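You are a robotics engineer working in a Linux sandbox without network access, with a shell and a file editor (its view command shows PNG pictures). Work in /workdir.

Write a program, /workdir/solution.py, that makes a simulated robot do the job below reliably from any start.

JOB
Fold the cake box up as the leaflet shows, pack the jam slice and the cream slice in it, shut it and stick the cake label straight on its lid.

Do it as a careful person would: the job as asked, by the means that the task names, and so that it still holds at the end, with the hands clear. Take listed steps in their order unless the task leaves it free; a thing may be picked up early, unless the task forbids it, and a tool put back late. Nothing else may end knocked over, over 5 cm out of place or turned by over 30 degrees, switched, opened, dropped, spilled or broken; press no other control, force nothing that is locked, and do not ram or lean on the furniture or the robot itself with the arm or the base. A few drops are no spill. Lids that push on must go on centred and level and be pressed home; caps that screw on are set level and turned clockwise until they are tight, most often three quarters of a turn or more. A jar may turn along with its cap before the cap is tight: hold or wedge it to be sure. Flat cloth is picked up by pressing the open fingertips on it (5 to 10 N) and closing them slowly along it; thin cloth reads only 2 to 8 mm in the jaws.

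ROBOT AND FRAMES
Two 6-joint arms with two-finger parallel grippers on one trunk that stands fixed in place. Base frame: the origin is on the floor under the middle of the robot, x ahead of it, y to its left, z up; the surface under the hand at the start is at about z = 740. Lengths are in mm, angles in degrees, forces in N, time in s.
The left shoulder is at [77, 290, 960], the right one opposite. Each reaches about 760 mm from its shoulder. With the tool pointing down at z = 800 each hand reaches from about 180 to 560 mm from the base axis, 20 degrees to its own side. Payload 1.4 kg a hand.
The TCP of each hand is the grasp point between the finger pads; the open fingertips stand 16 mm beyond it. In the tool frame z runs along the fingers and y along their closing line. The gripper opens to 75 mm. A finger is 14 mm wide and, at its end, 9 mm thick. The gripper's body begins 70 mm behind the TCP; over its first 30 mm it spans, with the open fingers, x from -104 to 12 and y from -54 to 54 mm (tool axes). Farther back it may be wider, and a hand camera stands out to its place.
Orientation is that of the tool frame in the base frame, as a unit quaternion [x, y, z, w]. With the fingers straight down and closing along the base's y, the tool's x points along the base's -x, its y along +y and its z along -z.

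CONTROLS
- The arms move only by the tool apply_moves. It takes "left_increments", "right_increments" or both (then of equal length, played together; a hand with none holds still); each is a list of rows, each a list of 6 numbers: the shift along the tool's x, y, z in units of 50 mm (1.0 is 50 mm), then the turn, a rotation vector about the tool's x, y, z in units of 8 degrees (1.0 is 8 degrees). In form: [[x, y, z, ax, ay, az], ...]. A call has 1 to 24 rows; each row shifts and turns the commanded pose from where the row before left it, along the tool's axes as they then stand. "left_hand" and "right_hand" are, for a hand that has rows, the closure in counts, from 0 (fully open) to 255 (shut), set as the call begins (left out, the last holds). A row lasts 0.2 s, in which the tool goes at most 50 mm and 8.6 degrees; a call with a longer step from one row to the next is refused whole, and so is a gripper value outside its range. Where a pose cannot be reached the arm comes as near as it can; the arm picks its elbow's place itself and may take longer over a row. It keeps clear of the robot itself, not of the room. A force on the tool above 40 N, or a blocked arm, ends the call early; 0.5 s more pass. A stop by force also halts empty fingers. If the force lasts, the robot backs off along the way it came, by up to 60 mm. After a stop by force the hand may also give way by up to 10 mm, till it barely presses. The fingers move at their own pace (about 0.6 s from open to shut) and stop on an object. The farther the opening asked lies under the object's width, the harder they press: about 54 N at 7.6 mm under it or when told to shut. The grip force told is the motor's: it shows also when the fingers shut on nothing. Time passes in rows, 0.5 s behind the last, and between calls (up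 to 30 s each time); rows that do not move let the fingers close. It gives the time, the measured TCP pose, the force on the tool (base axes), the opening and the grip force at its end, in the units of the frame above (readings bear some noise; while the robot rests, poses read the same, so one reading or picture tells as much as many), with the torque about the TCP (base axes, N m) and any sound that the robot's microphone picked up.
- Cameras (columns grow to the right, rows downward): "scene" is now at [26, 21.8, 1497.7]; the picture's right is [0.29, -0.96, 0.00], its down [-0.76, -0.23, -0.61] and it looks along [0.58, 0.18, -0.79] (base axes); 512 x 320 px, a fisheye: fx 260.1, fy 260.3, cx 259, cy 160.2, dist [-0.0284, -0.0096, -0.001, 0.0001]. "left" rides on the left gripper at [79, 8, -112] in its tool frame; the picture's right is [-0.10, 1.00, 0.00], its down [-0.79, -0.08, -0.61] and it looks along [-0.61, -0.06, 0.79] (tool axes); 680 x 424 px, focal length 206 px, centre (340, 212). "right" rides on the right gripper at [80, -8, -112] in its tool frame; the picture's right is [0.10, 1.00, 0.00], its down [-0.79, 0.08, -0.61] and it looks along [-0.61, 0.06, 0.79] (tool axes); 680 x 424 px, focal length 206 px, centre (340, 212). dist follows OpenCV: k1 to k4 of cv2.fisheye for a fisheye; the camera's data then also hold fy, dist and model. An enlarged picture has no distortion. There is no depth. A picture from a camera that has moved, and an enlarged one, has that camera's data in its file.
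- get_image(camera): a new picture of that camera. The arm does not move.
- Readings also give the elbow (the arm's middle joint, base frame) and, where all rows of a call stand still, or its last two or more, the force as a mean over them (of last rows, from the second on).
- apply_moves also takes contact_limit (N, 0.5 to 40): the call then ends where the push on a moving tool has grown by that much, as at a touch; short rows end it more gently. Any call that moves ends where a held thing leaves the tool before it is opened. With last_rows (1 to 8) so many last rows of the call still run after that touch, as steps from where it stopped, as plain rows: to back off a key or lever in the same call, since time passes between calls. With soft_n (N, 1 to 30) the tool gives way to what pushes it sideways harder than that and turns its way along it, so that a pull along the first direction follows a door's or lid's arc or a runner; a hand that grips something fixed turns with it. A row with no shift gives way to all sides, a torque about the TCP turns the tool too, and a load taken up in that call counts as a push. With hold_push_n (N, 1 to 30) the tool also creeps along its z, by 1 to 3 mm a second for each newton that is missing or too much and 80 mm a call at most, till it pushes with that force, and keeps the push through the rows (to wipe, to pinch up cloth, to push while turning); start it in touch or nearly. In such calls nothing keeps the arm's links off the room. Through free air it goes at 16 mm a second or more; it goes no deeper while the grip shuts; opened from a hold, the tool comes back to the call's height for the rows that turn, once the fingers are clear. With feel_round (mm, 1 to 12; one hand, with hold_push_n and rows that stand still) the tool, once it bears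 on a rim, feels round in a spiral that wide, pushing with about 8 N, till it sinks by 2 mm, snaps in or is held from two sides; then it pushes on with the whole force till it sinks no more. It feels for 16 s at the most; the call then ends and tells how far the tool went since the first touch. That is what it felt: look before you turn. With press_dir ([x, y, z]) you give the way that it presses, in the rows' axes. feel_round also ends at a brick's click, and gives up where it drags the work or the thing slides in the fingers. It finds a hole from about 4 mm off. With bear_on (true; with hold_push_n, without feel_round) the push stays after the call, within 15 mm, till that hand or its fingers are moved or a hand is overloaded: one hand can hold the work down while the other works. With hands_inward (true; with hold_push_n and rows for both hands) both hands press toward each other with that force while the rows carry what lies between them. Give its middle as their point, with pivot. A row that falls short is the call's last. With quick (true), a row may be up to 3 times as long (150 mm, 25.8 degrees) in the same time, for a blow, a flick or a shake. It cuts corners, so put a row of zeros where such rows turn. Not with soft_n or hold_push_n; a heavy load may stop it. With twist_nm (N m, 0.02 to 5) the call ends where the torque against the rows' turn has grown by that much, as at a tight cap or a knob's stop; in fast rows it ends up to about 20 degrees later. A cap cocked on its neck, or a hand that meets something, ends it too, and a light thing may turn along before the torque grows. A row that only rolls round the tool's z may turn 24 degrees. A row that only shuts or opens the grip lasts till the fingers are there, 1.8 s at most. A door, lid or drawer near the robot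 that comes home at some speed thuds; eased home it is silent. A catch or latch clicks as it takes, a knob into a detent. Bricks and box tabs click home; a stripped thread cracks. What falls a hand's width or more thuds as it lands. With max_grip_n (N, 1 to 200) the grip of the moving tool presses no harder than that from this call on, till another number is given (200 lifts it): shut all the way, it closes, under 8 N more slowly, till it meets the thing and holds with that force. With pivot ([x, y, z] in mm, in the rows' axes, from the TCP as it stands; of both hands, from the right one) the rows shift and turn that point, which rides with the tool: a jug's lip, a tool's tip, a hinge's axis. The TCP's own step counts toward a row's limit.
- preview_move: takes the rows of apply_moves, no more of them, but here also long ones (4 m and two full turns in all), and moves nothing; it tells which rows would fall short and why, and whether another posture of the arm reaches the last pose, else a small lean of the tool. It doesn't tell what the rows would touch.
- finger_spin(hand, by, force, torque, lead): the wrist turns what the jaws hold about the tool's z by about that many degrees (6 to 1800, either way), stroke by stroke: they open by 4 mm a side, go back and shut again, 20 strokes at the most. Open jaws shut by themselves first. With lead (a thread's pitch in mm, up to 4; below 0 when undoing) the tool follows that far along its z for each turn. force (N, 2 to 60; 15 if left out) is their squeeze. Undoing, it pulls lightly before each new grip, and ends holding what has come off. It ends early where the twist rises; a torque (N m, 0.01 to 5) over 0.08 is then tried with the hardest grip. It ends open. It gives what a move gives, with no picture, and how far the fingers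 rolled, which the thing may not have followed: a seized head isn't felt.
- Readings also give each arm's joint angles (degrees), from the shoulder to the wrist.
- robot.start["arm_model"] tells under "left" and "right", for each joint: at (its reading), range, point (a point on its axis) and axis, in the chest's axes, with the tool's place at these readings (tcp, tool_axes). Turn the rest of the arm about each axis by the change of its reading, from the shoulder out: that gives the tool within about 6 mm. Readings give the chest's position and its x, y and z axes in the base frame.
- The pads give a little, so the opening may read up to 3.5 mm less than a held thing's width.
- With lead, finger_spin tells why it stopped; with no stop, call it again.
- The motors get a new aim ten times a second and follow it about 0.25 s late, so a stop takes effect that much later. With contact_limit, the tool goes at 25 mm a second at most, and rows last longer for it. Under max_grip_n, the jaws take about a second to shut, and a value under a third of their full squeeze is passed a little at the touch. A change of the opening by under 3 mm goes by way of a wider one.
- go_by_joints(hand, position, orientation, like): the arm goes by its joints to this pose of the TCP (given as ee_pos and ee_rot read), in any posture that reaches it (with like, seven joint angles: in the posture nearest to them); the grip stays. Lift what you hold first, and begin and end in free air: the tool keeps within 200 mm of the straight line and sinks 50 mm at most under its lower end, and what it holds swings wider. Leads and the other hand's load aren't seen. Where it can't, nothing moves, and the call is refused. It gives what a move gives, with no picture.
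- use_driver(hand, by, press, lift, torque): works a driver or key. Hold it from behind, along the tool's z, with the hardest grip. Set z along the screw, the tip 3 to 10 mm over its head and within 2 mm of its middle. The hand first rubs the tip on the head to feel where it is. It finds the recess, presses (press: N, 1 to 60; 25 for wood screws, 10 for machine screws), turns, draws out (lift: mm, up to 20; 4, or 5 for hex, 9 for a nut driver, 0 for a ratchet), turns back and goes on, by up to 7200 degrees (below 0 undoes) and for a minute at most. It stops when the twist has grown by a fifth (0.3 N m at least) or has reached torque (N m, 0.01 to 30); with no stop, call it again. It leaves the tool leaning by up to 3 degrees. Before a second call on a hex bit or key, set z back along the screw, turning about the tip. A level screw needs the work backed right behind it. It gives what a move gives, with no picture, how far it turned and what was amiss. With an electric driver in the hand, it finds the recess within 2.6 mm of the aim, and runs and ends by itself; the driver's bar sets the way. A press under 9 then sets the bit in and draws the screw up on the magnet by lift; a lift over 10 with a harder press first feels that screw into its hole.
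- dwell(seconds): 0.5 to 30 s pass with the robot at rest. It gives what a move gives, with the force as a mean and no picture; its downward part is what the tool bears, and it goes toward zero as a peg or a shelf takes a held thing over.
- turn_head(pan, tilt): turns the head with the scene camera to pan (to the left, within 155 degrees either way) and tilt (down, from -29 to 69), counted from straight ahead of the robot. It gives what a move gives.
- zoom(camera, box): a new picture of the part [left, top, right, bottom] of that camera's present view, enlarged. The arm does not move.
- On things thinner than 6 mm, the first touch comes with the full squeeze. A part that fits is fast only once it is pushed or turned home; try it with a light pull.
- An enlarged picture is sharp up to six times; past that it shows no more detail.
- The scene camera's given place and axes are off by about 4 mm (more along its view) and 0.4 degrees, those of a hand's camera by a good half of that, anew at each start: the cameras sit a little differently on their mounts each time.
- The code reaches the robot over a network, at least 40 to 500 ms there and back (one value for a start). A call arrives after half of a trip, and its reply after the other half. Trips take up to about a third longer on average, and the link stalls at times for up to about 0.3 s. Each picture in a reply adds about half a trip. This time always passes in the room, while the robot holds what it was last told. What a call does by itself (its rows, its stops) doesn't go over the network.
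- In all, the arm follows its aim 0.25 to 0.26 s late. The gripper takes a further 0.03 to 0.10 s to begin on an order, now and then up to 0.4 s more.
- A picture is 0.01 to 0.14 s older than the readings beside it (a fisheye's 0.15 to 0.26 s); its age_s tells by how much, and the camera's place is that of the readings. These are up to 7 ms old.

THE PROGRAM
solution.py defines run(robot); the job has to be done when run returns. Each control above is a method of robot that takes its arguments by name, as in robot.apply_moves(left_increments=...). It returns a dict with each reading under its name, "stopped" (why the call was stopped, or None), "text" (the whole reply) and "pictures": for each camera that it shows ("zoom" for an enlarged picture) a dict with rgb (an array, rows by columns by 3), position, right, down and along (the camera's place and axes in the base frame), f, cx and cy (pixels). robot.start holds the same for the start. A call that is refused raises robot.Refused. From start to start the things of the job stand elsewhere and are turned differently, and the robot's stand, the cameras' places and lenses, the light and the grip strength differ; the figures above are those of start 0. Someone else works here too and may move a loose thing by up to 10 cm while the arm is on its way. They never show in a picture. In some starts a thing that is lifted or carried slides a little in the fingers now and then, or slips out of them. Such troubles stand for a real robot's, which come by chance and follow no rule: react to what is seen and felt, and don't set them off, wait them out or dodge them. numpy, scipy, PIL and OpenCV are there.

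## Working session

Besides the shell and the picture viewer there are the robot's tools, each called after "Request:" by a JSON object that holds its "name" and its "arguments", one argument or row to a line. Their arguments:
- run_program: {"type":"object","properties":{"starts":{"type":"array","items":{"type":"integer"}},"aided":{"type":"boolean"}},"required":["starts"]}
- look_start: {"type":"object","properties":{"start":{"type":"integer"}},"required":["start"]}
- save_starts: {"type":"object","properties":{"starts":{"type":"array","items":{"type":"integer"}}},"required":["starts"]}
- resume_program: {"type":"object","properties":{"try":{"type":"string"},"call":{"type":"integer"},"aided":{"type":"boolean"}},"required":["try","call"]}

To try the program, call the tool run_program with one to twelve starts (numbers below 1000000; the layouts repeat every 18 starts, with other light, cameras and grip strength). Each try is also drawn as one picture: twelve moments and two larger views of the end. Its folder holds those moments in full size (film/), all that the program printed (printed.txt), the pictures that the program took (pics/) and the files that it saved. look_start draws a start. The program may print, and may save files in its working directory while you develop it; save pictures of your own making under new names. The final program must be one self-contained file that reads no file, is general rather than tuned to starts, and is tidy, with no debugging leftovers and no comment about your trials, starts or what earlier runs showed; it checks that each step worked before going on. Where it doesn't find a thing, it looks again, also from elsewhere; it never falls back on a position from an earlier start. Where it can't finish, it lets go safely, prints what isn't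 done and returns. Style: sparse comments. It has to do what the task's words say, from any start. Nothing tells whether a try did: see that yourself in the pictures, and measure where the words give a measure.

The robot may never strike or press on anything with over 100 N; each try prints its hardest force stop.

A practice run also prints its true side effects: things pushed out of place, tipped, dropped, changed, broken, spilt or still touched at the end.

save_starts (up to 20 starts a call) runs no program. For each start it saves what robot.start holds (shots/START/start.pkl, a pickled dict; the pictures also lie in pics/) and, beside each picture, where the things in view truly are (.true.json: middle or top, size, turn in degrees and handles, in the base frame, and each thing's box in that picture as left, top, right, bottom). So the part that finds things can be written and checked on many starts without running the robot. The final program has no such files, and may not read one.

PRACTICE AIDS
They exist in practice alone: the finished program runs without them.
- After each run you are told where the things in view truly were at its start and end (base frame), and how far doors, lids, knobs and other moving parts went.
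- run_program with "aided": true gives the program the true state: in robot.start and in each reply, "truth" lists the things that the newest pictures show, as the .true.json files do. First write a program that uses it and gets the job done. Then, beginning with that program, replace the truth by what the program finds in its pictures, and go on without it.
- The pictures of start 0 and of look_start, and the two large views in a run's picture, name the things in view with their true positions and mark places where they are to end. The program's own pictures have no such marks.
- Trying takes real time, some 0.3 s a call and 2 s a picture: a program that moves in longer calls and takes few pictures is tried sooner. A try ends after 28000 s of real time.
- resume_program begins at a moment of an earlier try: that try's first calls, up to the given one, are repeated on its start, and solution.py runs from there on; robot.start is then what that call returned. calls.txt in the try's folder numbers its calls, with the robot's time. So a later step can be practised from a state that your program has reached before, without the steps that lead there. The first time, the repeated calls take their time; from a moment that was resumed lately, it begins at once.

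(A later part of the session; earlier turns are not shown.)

```bash
cd /workdir; ls -la . dev; cat dev/f0.py
```

```text
.:
total 124
drwxr-xr-x   8 agent agent  4096 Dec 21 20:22 .
drwxr-xr-x  22 root  root   4096 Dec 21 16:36 ..
drwxr-xr-x   2 agent agent  4096 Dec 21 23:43 __pycache__
-rwxr-xr-x   1 agent agent   136 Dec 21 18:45 b.sh
drwxr-xr-x   2 agent agent  4096 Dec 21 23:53 dev
-rwxr-xr-x   1 agent agent   283 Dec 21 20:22 lg.sh
-rwxr-xr-x   1 agent agent    83 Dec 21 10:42 mk.sh
-rw-r--r--   1 agent agent   590 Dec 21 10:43 mont.py
drwxr-xr-x   2 agent agent  4096 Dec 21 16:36 pics
-rwxr-xr-x   1 agent agent   384 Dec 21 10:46 res.sh
drwxr-xr-x 143 agent agent  4096 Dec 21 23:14 runs
drwxr-xr-x  20 agent agent  4096 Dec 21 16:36 shots
-rw-r--r--   1 agent agent 51500 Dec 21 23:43 solution.py
drwxr-xr-x   3 agent agent  4096 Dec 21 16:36 start0
-rwxr-xr-x   1 agent agent   224 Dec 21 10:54 v.sh

dev:
total 2604
drwxr-xr-x 2 agent agent    4096 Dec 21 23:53 .
drwxr-xr-x 8 agent agent    4096 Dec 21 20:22 ..
-rw-r--r-- 1 agent agent     585 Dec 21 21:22 bx.py
-rw-r--r-- 1 agent agent    2186 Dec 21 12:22 cal.py
-rw-r--r-- 1 agent agent    1446 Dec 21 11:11 cal1.py
-rw-r--r-- 1 agent agent    1321 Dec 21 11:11 cal2.py
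-rw-r--r-- 1 agent agent    2708 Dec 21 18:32 cal3.py
-rw-r--r-- 1 agent agent    5515 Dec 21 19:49 cal4.py
-rw-r--r-- 1 agent agent    1518 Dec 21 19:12 cal5.py
-rw-r--r-- 1 agent agent    4072 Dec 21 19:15 cal6.py
-rw-r--r-- 1 agent agent    1479 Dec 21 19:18 cal7.py
-rw-r--r-- 1 agent agent    2525 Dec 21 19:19 cal8.py
-rw-r--r-- 1 agent agent   70762 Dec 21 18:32 calD.pkl
-rw-r--r-- 1 agent agent   93694 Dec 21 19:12 calE.pkl
-rw-r--r-- 1 agent agent    1576 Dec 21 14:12 card.py
-rw-r--r-- 1 agent agent     782 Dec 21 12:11 coll1.py
-rw-r--r-- 1 agent agent    2817 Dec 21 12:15 coll2.py
-rw-r--r-- 1 agent agent    1395 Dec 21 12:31 coll3.py
-rw-r--r-- 1 agent agent    2525 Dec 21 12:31 coll4.py
-rw-r--r-- 1 agent agent     759 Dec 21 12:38 coll5.py
-rw-r--r-- 1 agent agent 1551923 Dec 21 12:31 collD.pkl
-rw-r--r-- 1 agent agent    1689 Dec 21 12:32 collM.pkl
-rw-r--r-- 1 agent agent  330416 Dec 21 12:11 collS.pkl
-rw-r--r-- 1 agent agent     416 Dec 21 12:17 collx.npy
-rw-r--r-- 1 agent agent    1327 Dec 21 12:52 deck1.py
-rw-r--r-- 1 agent agent    1291 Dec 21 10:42 e1.py
-rw-r--r-- 1 agent agent    1794 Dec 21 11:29 e10.py
-rw-r--r-- 1 agent agent     604 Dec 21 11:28 e11.py
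-rw-r--r-- 1 agent agent     391 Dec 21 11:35 e12.py
-rw-r--r-- 1 agent agent     544 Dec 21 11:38 e13.py
-rw-r--r-- 1 agent agent    1625 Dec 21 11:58 e14.py
-rw-r--r-- 1 agent agent    1320 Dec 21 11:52 e15.py
-rw-r--r-- 1 agent agent    1283 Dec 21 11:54 e16.py
-rw-r--r-- 1 agent agent    1277 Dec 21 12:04 e17.py
-rw-r--r-- 1 agent agent     244 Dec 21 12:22 e18.py
-rw-r--r-- 1 agent agent     980 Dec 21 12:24 e19.py
-rw-r--r-- 1 agent agent    1126 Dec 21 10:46 e2.py
-rw-r--r-- 1 agent agent     969 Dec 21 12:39 e20.py
-rw-r--r-- 1 agent agent    1027 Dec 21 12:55 e21.py
-rw-r--r-- 1 agent agent     848 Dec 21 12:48 e22.py
-rw-r--r-- 1 agent agent     974 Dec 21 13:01 e23.py
-rw-r--r-- 1 agent agent    2230 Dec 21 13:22 e24.py
-rw-r--r-- 1 agent agent    1119 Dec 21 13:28 e25.py
-rw-r--r-- 1 agent agent     225 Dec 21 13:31 e26.py
-rw-r--r-- 1 agent agent    1459 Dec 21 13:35 e27.py
-rw-r--r-- 1 agent agent    1968 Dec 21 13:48 e28.py
-rw-r--r-- 1 agent agent    2472 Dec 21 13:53 e29.py
-rw-r--r-- 1 agent agent     708 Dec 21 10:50 e3.py
-rw-r--r-- 1 agent agent    2626 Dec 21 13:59 e30.py
-rw-r--r-- 1 agent agent     398 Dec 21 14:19 e31.py
-rw-r--r-- 1 agent agent    1082 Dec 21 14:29 e32.py
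-rw-r--r-- 1 agent agent     178 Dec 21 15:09 e33.py
-rw-r--r-- 1 agent agent     384 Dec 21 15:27 e34.py
-rw-r--r-- 1 agent agent    1356 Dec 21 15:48 e35.py
-rw-r--r-- 1 agent agent    2549 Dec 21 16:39 e36.py
-rw-r--r-- 1 agent agent    1919 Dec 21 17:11 e37.py
-rw-r--r-- 1 agent agent    2203 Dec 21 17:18 e38.py
-rw-r--r-- 1 agent agent     664 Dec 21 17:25 e39.py
-rw-r--r-- 1 agent agent     450 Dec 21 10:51 e4.py
-rw-r--r-- 1 agent agent    1214 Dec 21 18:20 e40.py
-rw-r--r-- 1 agent agent    1550 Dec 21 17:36 e41.py
-rw-r--r-- 1 agent agent     392 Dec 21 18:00 e42.py
-rw-r--r-- 1 agent agent    2015 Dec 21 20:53 e43.py
-rw-r--r-- 1 agent agent     862 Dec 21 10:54 e5.py
-rw-r--r-- 1 agent agent     951 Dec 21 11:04 e6.py
-rw-r--r-- 1 agent agent     769 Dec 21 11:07 e7.py
-rw-r--r-- 1 agent agent    1107 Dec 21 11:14 e8.py
-rw-r--r-- 1 agent agent    1133 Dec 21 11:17 e9.py
-rw-r--r-- 1 agent agent     379 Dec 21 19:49 ed.py
-rw-r--r-- 1 agent agent   10516 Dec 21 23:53 f0.py
-rw-r--r-- 1 agent agent   22171 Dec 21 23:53 f1.py
-rw-r--r-- 1 agent agent    5526 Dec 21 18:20 fake.py
-rw-r--r-- 1 agent agent    6846 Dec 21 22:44 fake2.py
-rw-r--r-- 1 agent agent    8921 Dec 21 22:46 fr.py
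-rw-r--r-- 1 agent agent     909 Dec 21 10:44 geo.py
-rw-r--r-- 1 agent agent    2540 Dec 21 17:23 geo2.py
-rw-r--r-- 1 agent agent     518 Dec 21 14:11 ha.py
-rw-r--r-- 1 agent agent     528 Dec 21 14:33 hl.py
-rw-r--r-- 1 agent agent     612 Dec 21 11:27 hs.py
-rw-r--r-- 1 agent agent     674 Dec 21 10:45 kin.py
-rw-r--r-- 1 agent agent    1033 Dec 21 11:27 kp.py
-rw-r--r-- 1 agent agent     736 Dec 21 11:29 kp2.py
-rw-r--r-- 1 agent agent    1550 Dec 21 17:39 label0.py
-rw-r--r-- 1 agent agent    1218 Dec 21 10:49 lay.py
-rw-r--r-- 1 agent agent    5887 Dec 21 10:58 lib0.py
-rw-r--r-- 1 agent agent    7808 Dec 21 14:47 lib1.py
-rw-r--r-- 1 agent agent   10736 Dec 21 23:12 lib2.py
-rw-r--r-- 1 agent agent    1572 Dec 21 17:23 lid.py
-rw-r--r-- 1 agent agent    1206 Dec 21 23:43 m1.py
-rw-r--r-- 1 agent agent    3078 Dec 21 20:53 m2.py
-rw-r--r-- 1 agent agent     768 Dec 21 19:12 off.py
-rw-r--r-- 1 agent agent     526 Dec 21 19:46 pk.py
-rw-r--r-- 1 agent agent    3008 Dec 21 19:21 recal.pkl
-rw-r--r-- 1 agent agent     564 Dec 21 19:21 recal.py
-rw-r--r-- 1 agent agent    1117 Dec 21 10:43 rect.py
-rw-r--r-- 1 agent agent   14271 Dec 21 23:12 s1.py
-rw-r--r-- 1 agent agent   13669 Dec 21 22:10 s1_080.py
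-rw-r--r-- 1 agent agent   11546 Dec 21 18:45 s1_old.py
-rw-r--r-- 1 agent agent    1175 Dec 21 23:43 s2.py
-rw-r--r-- 1 agent agent    2554 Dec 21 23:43 s3.py
-rw-r--r-- 1 agent agent    1876 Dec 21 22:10 s3_080.py
-rw-r--r-- 1 agent agent    2866 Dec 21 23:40 s3_083.py
-rw-r--r-- 1 agent agent   51597 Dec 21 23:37 sol_083.py
-rw-r--r-- 1 agent agent    1444 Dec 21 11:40 sup.py
-rw-r--r-- 1 agent agent     658 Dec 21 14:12 t_hold.py
-rw-r--r-- 1 agent agent    2576 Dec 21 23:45 tev.py
-rw-r--r-- 1 agent agent     562 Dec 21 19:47 tr.py
-rw-r--r-- 1 agent agent    6475 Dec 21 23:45 trk.py
-rw-r--r-- 1 agent agent    5546 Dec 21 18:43 vis.py
-rw-r--r-- 1 agent agent    3016 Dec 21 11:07 vis0.py
-rw-r--r-- 1 agent agent     752 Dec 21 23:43 wh.py
-rw-r--r-- 1 agent agent    1617 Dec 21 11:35 x0.py
-rw-r--r-- 1 agent agent    1654 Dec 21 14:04 x1.py
-rw-r--r-- 1 agent agent    2946 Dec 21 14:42 x2.py
-rw-r--r-- 1 agent agent    3913 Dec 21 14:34 x3.py
-rw-r--r-- 1 agent agent    2700 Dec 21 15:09 x4.py
"""Folds the cake box, packs both slices, shuts the box and labels its lid.

Box frame: the origin is the middle of the base, u runs along its length, v toward the lid.
Hinges (0 is flat): fw, bw front and back wall, l lid, tf tuck flap and, after r or l for the
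side, fe, be front and back ear, lw lid wing, ow, wt, iw outer wall, wall top and inner wall.
"""
import re
import cv2
import numpy as np
from scipy.optimize import least_squares
from scipy.spatial.transform import Rotation
HANDS=('left','right'); SIDE={'right':1,'left':-1}; OTHER={'left':'right','right':'left'}; TABLE=740.; SLICES=('jam slice','cream slice'); LABEL='cake label'
X,Y,Z=np.eye(3); DOWN=np.diag([-1.,1,-1])
class Upset(Exception): """A step did not come off; it may be tried again."""
class Undone(Exception): """A step failed at every try."""
'# ---- geometry'
def V(*a): return np.array(a,float)
def norm(v): return float(np.sqrt(np.dot(v,v)))
def unit(v): return np.asarray(v,float)/norm(v)
def cross(a,b): return np.array([a[1]*b[2]-a[2]*b[1],a[2]*b[0]-a[0]*b[2],a[0]*b[1]-a[1]*b[0]])
def expm(w): return cv2.Rodrigues(np.radians(np.asarray(w,float)))[0]
def logm(R): return np.degrees(Rotation.from_matrix(R).as_rotvec())
def rot(axis,deg): return expm(unit(axis)*deg)
def sind(a): return np.sin(np.radians(a))
def cosd(a): return np.cos(np.radians(a))
def heading(B): return float(np.degrees(np.arctan2(B[1,0],B[0,0])))
def frame(z,x):
    z=unit(z); x=unit(x-z*np.dot(x,z)); return np.column_stack([x,cross(z,x),z])
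def tip(P,R,spot=(0,0,16),F=None):
    """A way point that puts this spot of the fingers at P and pushes there with the force F."""
    return (P-R@V(*spot),R,F,spot)
'# ---- the arms'
JOINT_AT=V([60,300,919],[80,300,960],[80,300,1224],[325,300,1284],[364.5,300,1210],[325,300,1174.7])
JOINT_AXIS=V([0,0,-1],[0,1,0],[0,1,0],[0,1,0],[1,0,0],[0,0,1])
Q_REF=V(0,0,90,90,90,0); Q_MIN=V(-148,-88,2,-88,2,-118); Q_MAX=V(173,118,175,88,178,118); Q_MID=V(20,40,90,50,90,0); Q_HOME=V(0,45,85,50,90,0)
STIFFNESS=V(80,80,80,10,10,10); GAIN=1-V(7,0,2.5,7,3.5,0)/1000; PLAY=V(.16,0,0,.06,.04,.03)
def fk(h,q):
    """The tool's place and axes, the Jacobian, and the joints' places."""
    m=V(1,-SIDE[h],1); pts=np.vstack([JOINT_AT,(281,300,1043.7)])*m; axes=JOINT_AXIS*m*m[1]; R=DOWN
    for j in range(6):
        Q=expm(axes[j]*(q[j]-Q_REF[j])); o=pts[j].copy()
        pts[j:]=(pts[j:]-o)@Q.T+o; axes[j:]=axes[j:]@Q.T; R=Q@R
    return pts[6],R,np.vstack([np.cross(axes,pts[6]-pts[:6]).T,axes.T]),pts[:6]
def ik(h,p,R):
    """Joint angles for a pose, whatever their stops, and by how far the arm is too short."""
    s=-SIDE[h]; upper,fore=264,252.24; w=p+R@V(-44,0,-166.3)-(60,s*300,960); swing=np.degrees(np.arctan2(-s*w[1],w[0])); M=expm(Z*s*swing)@R@DOWN
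    pitch=np.arctan2(M[0,2],M[2,2]); x=np.hypot(w[0],w[1])-20+74*np.sin(pitch); z=w[2]+74*np.cos(pitch)
    bend=np.arccos(np.clip((x*x+z*z-upper**2-fore**2)/(2*upper*fore),-1,1)); shoulder=np.degrees(np.arctan2(x,z)-np.arctan2(fore*np.sin(bend),upper+fore*np.cos(bend))); elbow=np.degrees(bend)+13.761
    wrist=(np.degrees(pitch)-shoulder-elbow+180,90-s*np.degrees(np.arcsin(np.clip(M[1,2],-1,1))),s*np.degrees(np.arctan2(M[1,0],M[1,1])))
    return V(swing,shoulder,elbow,*wrist),max(np.hypot(x,z)-upper-fore,0)
def slack(h,p,R):
    q,short=ik(h,p,R)
    return min((q-Q_MIN).min(),(Q_MAX-q).min(),q[2]-30)-short
def arm_shift(h,error):
    """The joints' zero errors turn the tool but hardly move it at Q_HOME; the shoulders sag a little."""
    s=-SIDE[h]; Q=expm((.41*s,-.22,0)); o=V(60,300*s,919)
    return o-Q@o+error[6:]+fk(h,Q_HOME)[0]-fk(h,Q_HOME+error[:6])[0],Q
def true_pose(h,q,error):
    t,Q=arm_shift(h,error); p,R=fk(h,Q_MID+(q-Q_MID)*GAIN+error[:6])[:2]
    return t+Q@p,Q@R
def on_deck(p,R):
    """Whether the hand's camera would meet the robot's body."""
    camera=p+R@V(79,0,-112)
    return camera[0]<194 and camera[2]<894
def closure(gap): return int(round(np.clip(255*(1-gap/75),0,255)))
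def rows_of(poses): return [[*map(float,R0.T@(p-p0)/50),*map(float,logm(R0.T@R)/8)] for (p0,R0),(p,R) in zip(poses,poses[1:])]
class Bot:
    """The robot, moved in true poses, and what is known of the things before it."""
    def __init__(self,robot):
        self.robot=robot; self.last=robot.start; self.clicks=0; self.cmd={h:self.read(h) for h in HANDS}; self.aim=dict(self.cmd)
        self.error={h:np.zeros(9) for h in HANDS}; self.mount={h:np.zeros(6) for h in HANDS}; self.eye=(np.zeros(3),np.eye(3))
        self.prior={n:(0,1.5) for n in HINGES}; self.A=dict.fromkeys(HINGES,0); self.things={}; self.pins={}; self.held={}
        self.O=self.B=self.table=self.pink=self.head=self.sight=None
    def call(self,name,**kw):
        reply=getattr(self.robot,name)(**kw); text=reply['text']; self.clicks+='click' in text
        if 'left_ee_pos' in reply: self.last=reply
        if 'commanded pose is now the measured' in text: self.cmd={h:self.read(h) for h in HANDS}
        elif 'out of reach' in text: self.cmd.update({h:self.read(h) for h in HANDS if h+'_increments' in kw})
        dev_call(self,name,kw,reply)
        return reply
    def read(self,h): return V(*self.last[h+'_ee_pos']),Rotation.from_quat(self.last[h+'_ee_rot']).as_matrix()
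    def gap(self,h): return self.last[h+'_finger_gap']
    def joints(self,h):
        q=ik(h,*self.read(h))[0]
        return q-PLAY*np.tanh((ik(h,*self.cmd[h])[0]-q)/.3)
    def pose(self,h): return true_pose(h,self.joints(h),self.error[h])
    def at(self,h,spot=(0,0,16)):
        p,R=self.pose(h); return p+R@V(*spot)
    def command(self,h,p,R,F,spot):
        """What to ask for so that the tool truly gets to p, R and pushes there with the force F."""
        t,Q=arm_shift(h,self.error[h]); q=ik(h,Q.T@(p-t),Q.T@R)[0]; q=Q_MID+(q-self.error[h][:6]-Q_MID)/GAIN
        if F is not None: q=q+np.degrees(fk(h,q)[2].T@np.r_[F,cross(R@V(*spot),F)]/1000/STIFFNESS)
        return fk(h,q)[:2]
    def within_reach(self,h,p,R,F=None,spot=(0,0,16)):
        """Leans the tool toward the shoulder where the wrist would meet its stop."""
        point=p+R@V(*spot); axis=cross((point-JOINT_AT[0]*(1,-SIDE[h],1))*(1,1,0),Z)
        for lean in range(0,26,2):
            w=tip(point,rot(axis,lean)@R,spot,F); q=ik(h,*w[:2])[0]
            if q[3]-self.error[h][3]<83 and q[2]>28: break
        else: return p,R,F,spot
        for _ in range(6):
            if on_deck(*w[:2]): w=tip(point,rot(Y,2)@w[1],spot,F)
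        dev_lean(self,h,lean)
        return w
    def path(self,left=(),right=(),turn=8.5,hold=0,raw=False,tries=2,**kw):
        """Way points for each hand; a bare number among them sets the length of the rows from there on."""
        ways={}; pace={}; step=48
        for h,way in zip(HANDS,(left,right)):
            for w in way:
                if np.isscalar(w): pace[len(ways.get(h,()))]=w
                else: ways.setdefault(h,[]).append(w if raw else self.within_reach(h,*w))
        if not raw:
            dev_plan(self,ways,kw)
            self.aim.update({h:way[-1] for h,way in ways.items()}); ways={h:[self.command(h,*w) for w in way] for h,way in ways.items()}
        poses={h:[self.cmd[h]] for h in ways}
        for k in range(max(map(len,ways.values()))):
            step=pace.get(k,step); legs={h:(*poses[h][-1],*way[min(k,len(way)-1)]) for h,way in ways.items()}
            n=int(max(max(norm(p-p0)/step,norm(logm(R0.T@R))/turn) for p0,R0,p,R in legs.values()))+1
            for h,(p0,R0,p,R) in legs.items(): poses[h]+=[(p0+(p-p0)*i/n,R0@expm(logm(R0.T@R)*i/n)) for i in range(1,n+1)]
        poses={h:t+t[-1:]*hold for h,t in poses.items()}; count=max(map(len,poses.values()))-1
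        for i in range(0,count,24):
            part={h:t[i:i+25] for h,t in poses.items()}; self.cmd.update({h:t[-1] for h,t in part.items()}); before=dict(self.cmd)
            reply=self.call('apply_moves',**{h+'_increments':rows_of(t) for h,t in part.items()},**kw)
            if reply['stopped'] and tries:
                '# a stop resets the commands of both hands'
                row=re.search(r'row (\d+)',reply['text']); done=min(i+(int(row[1]) if row else 0),count)
                rest={h:[12,*poses[h][done:]] if h in poses else [before[h]] for h in HANDS}
                return self.path(**rest,raw=True,tries=tries-1+('left the tool' in reply['text']),**kw)
            if reply['stopped'] or 'out of reach' in reply['text']: raise Upset('a move was cut short')
    def go(self,h,*way,gap=None,**kw):
        if gap is not None: kw[h+'_hand']=closure(gap)
        self.path(**{h:way},**kw)
    def move(self,hold=0,raw=False,**points): self.path(**{h:[w] for h,w in points.items()},hold=hold,raw=raw)
    def grip(self,h,gap,force=200,rows=1):
        before=dict(self.cmd); kw={h+'_hand':closure(gap),'max_grip_n':force}
        if self.call('apply_moves',**{h+'_increments':[[0.]*6]*rows},**kw)['stopped']: self.path(**{g:[before[g]] for g in HANDS},raw=True,hold=2,**kw)
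    def settle(self,h,n=1):
        """Makes up for what friction and weight leave between the tool and its aim."""
        for _ in range(n):
            p,R=self.pose(h); shift=self.aim[h][0]-p; turn=logm(self.aim[h][1]@R.T)
            if max(norm(shift),norm(turn))>.7: self.move(**{h:(self.cmd[h][0]+shift,expm(turn)@self.cmd[h][1])},raw=True)
    def aside(self,*hands): self.move(**{h:(V(300,-SIDE[h]*285,925),DOWN) for h in hands})
    def stow(self,*hands): self.move(**{h:(V(270,320,1020) if h=='left' else V(230,-420,1020),rot(Y,-12)@DOWN) for h in hands},hold=1)
    def expect(self,**hinges):
        """Each hinge's likely angle, and how far it may be off."""
        self.prior.update(hinges)
    def scene(self,P=None,half=66):
        """The head camera's picture, enlarged round the point P if one is given."""
        if P is None: c=self.head=self.call('get_image',camera='scene')['pictures']['scene']
        else:
            u,v=np.clip(project(self.head,P),half,V(*self.head['rgb'].shape[1::-1])-half).astype(int).tolist()
            c=self.call('zoom',camera='scene',box=[u-half,v-half,u+half,v+half])['pictures']['zoom']
        p,R=camera_pose(c)
        return with_pose(c,p+self.eye[0],self.eye[1]@R)
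    def hand_view(self,h):
        """A hand camera's picture, and that camera's place and axes on the tool."""
        c=self.call('get_image',camera=h)['pictures'][h]; tp,tR=self.read(h); a,A=self.pose(h); p,R=camera_pose(c); at,axes=tR.T@(p-tp),tR.T@R; m=self.mount[h]
        return with_pose(c,a+A@(at+axes@m[:3]),A@axes@expm(m[3:])),at,axes
```

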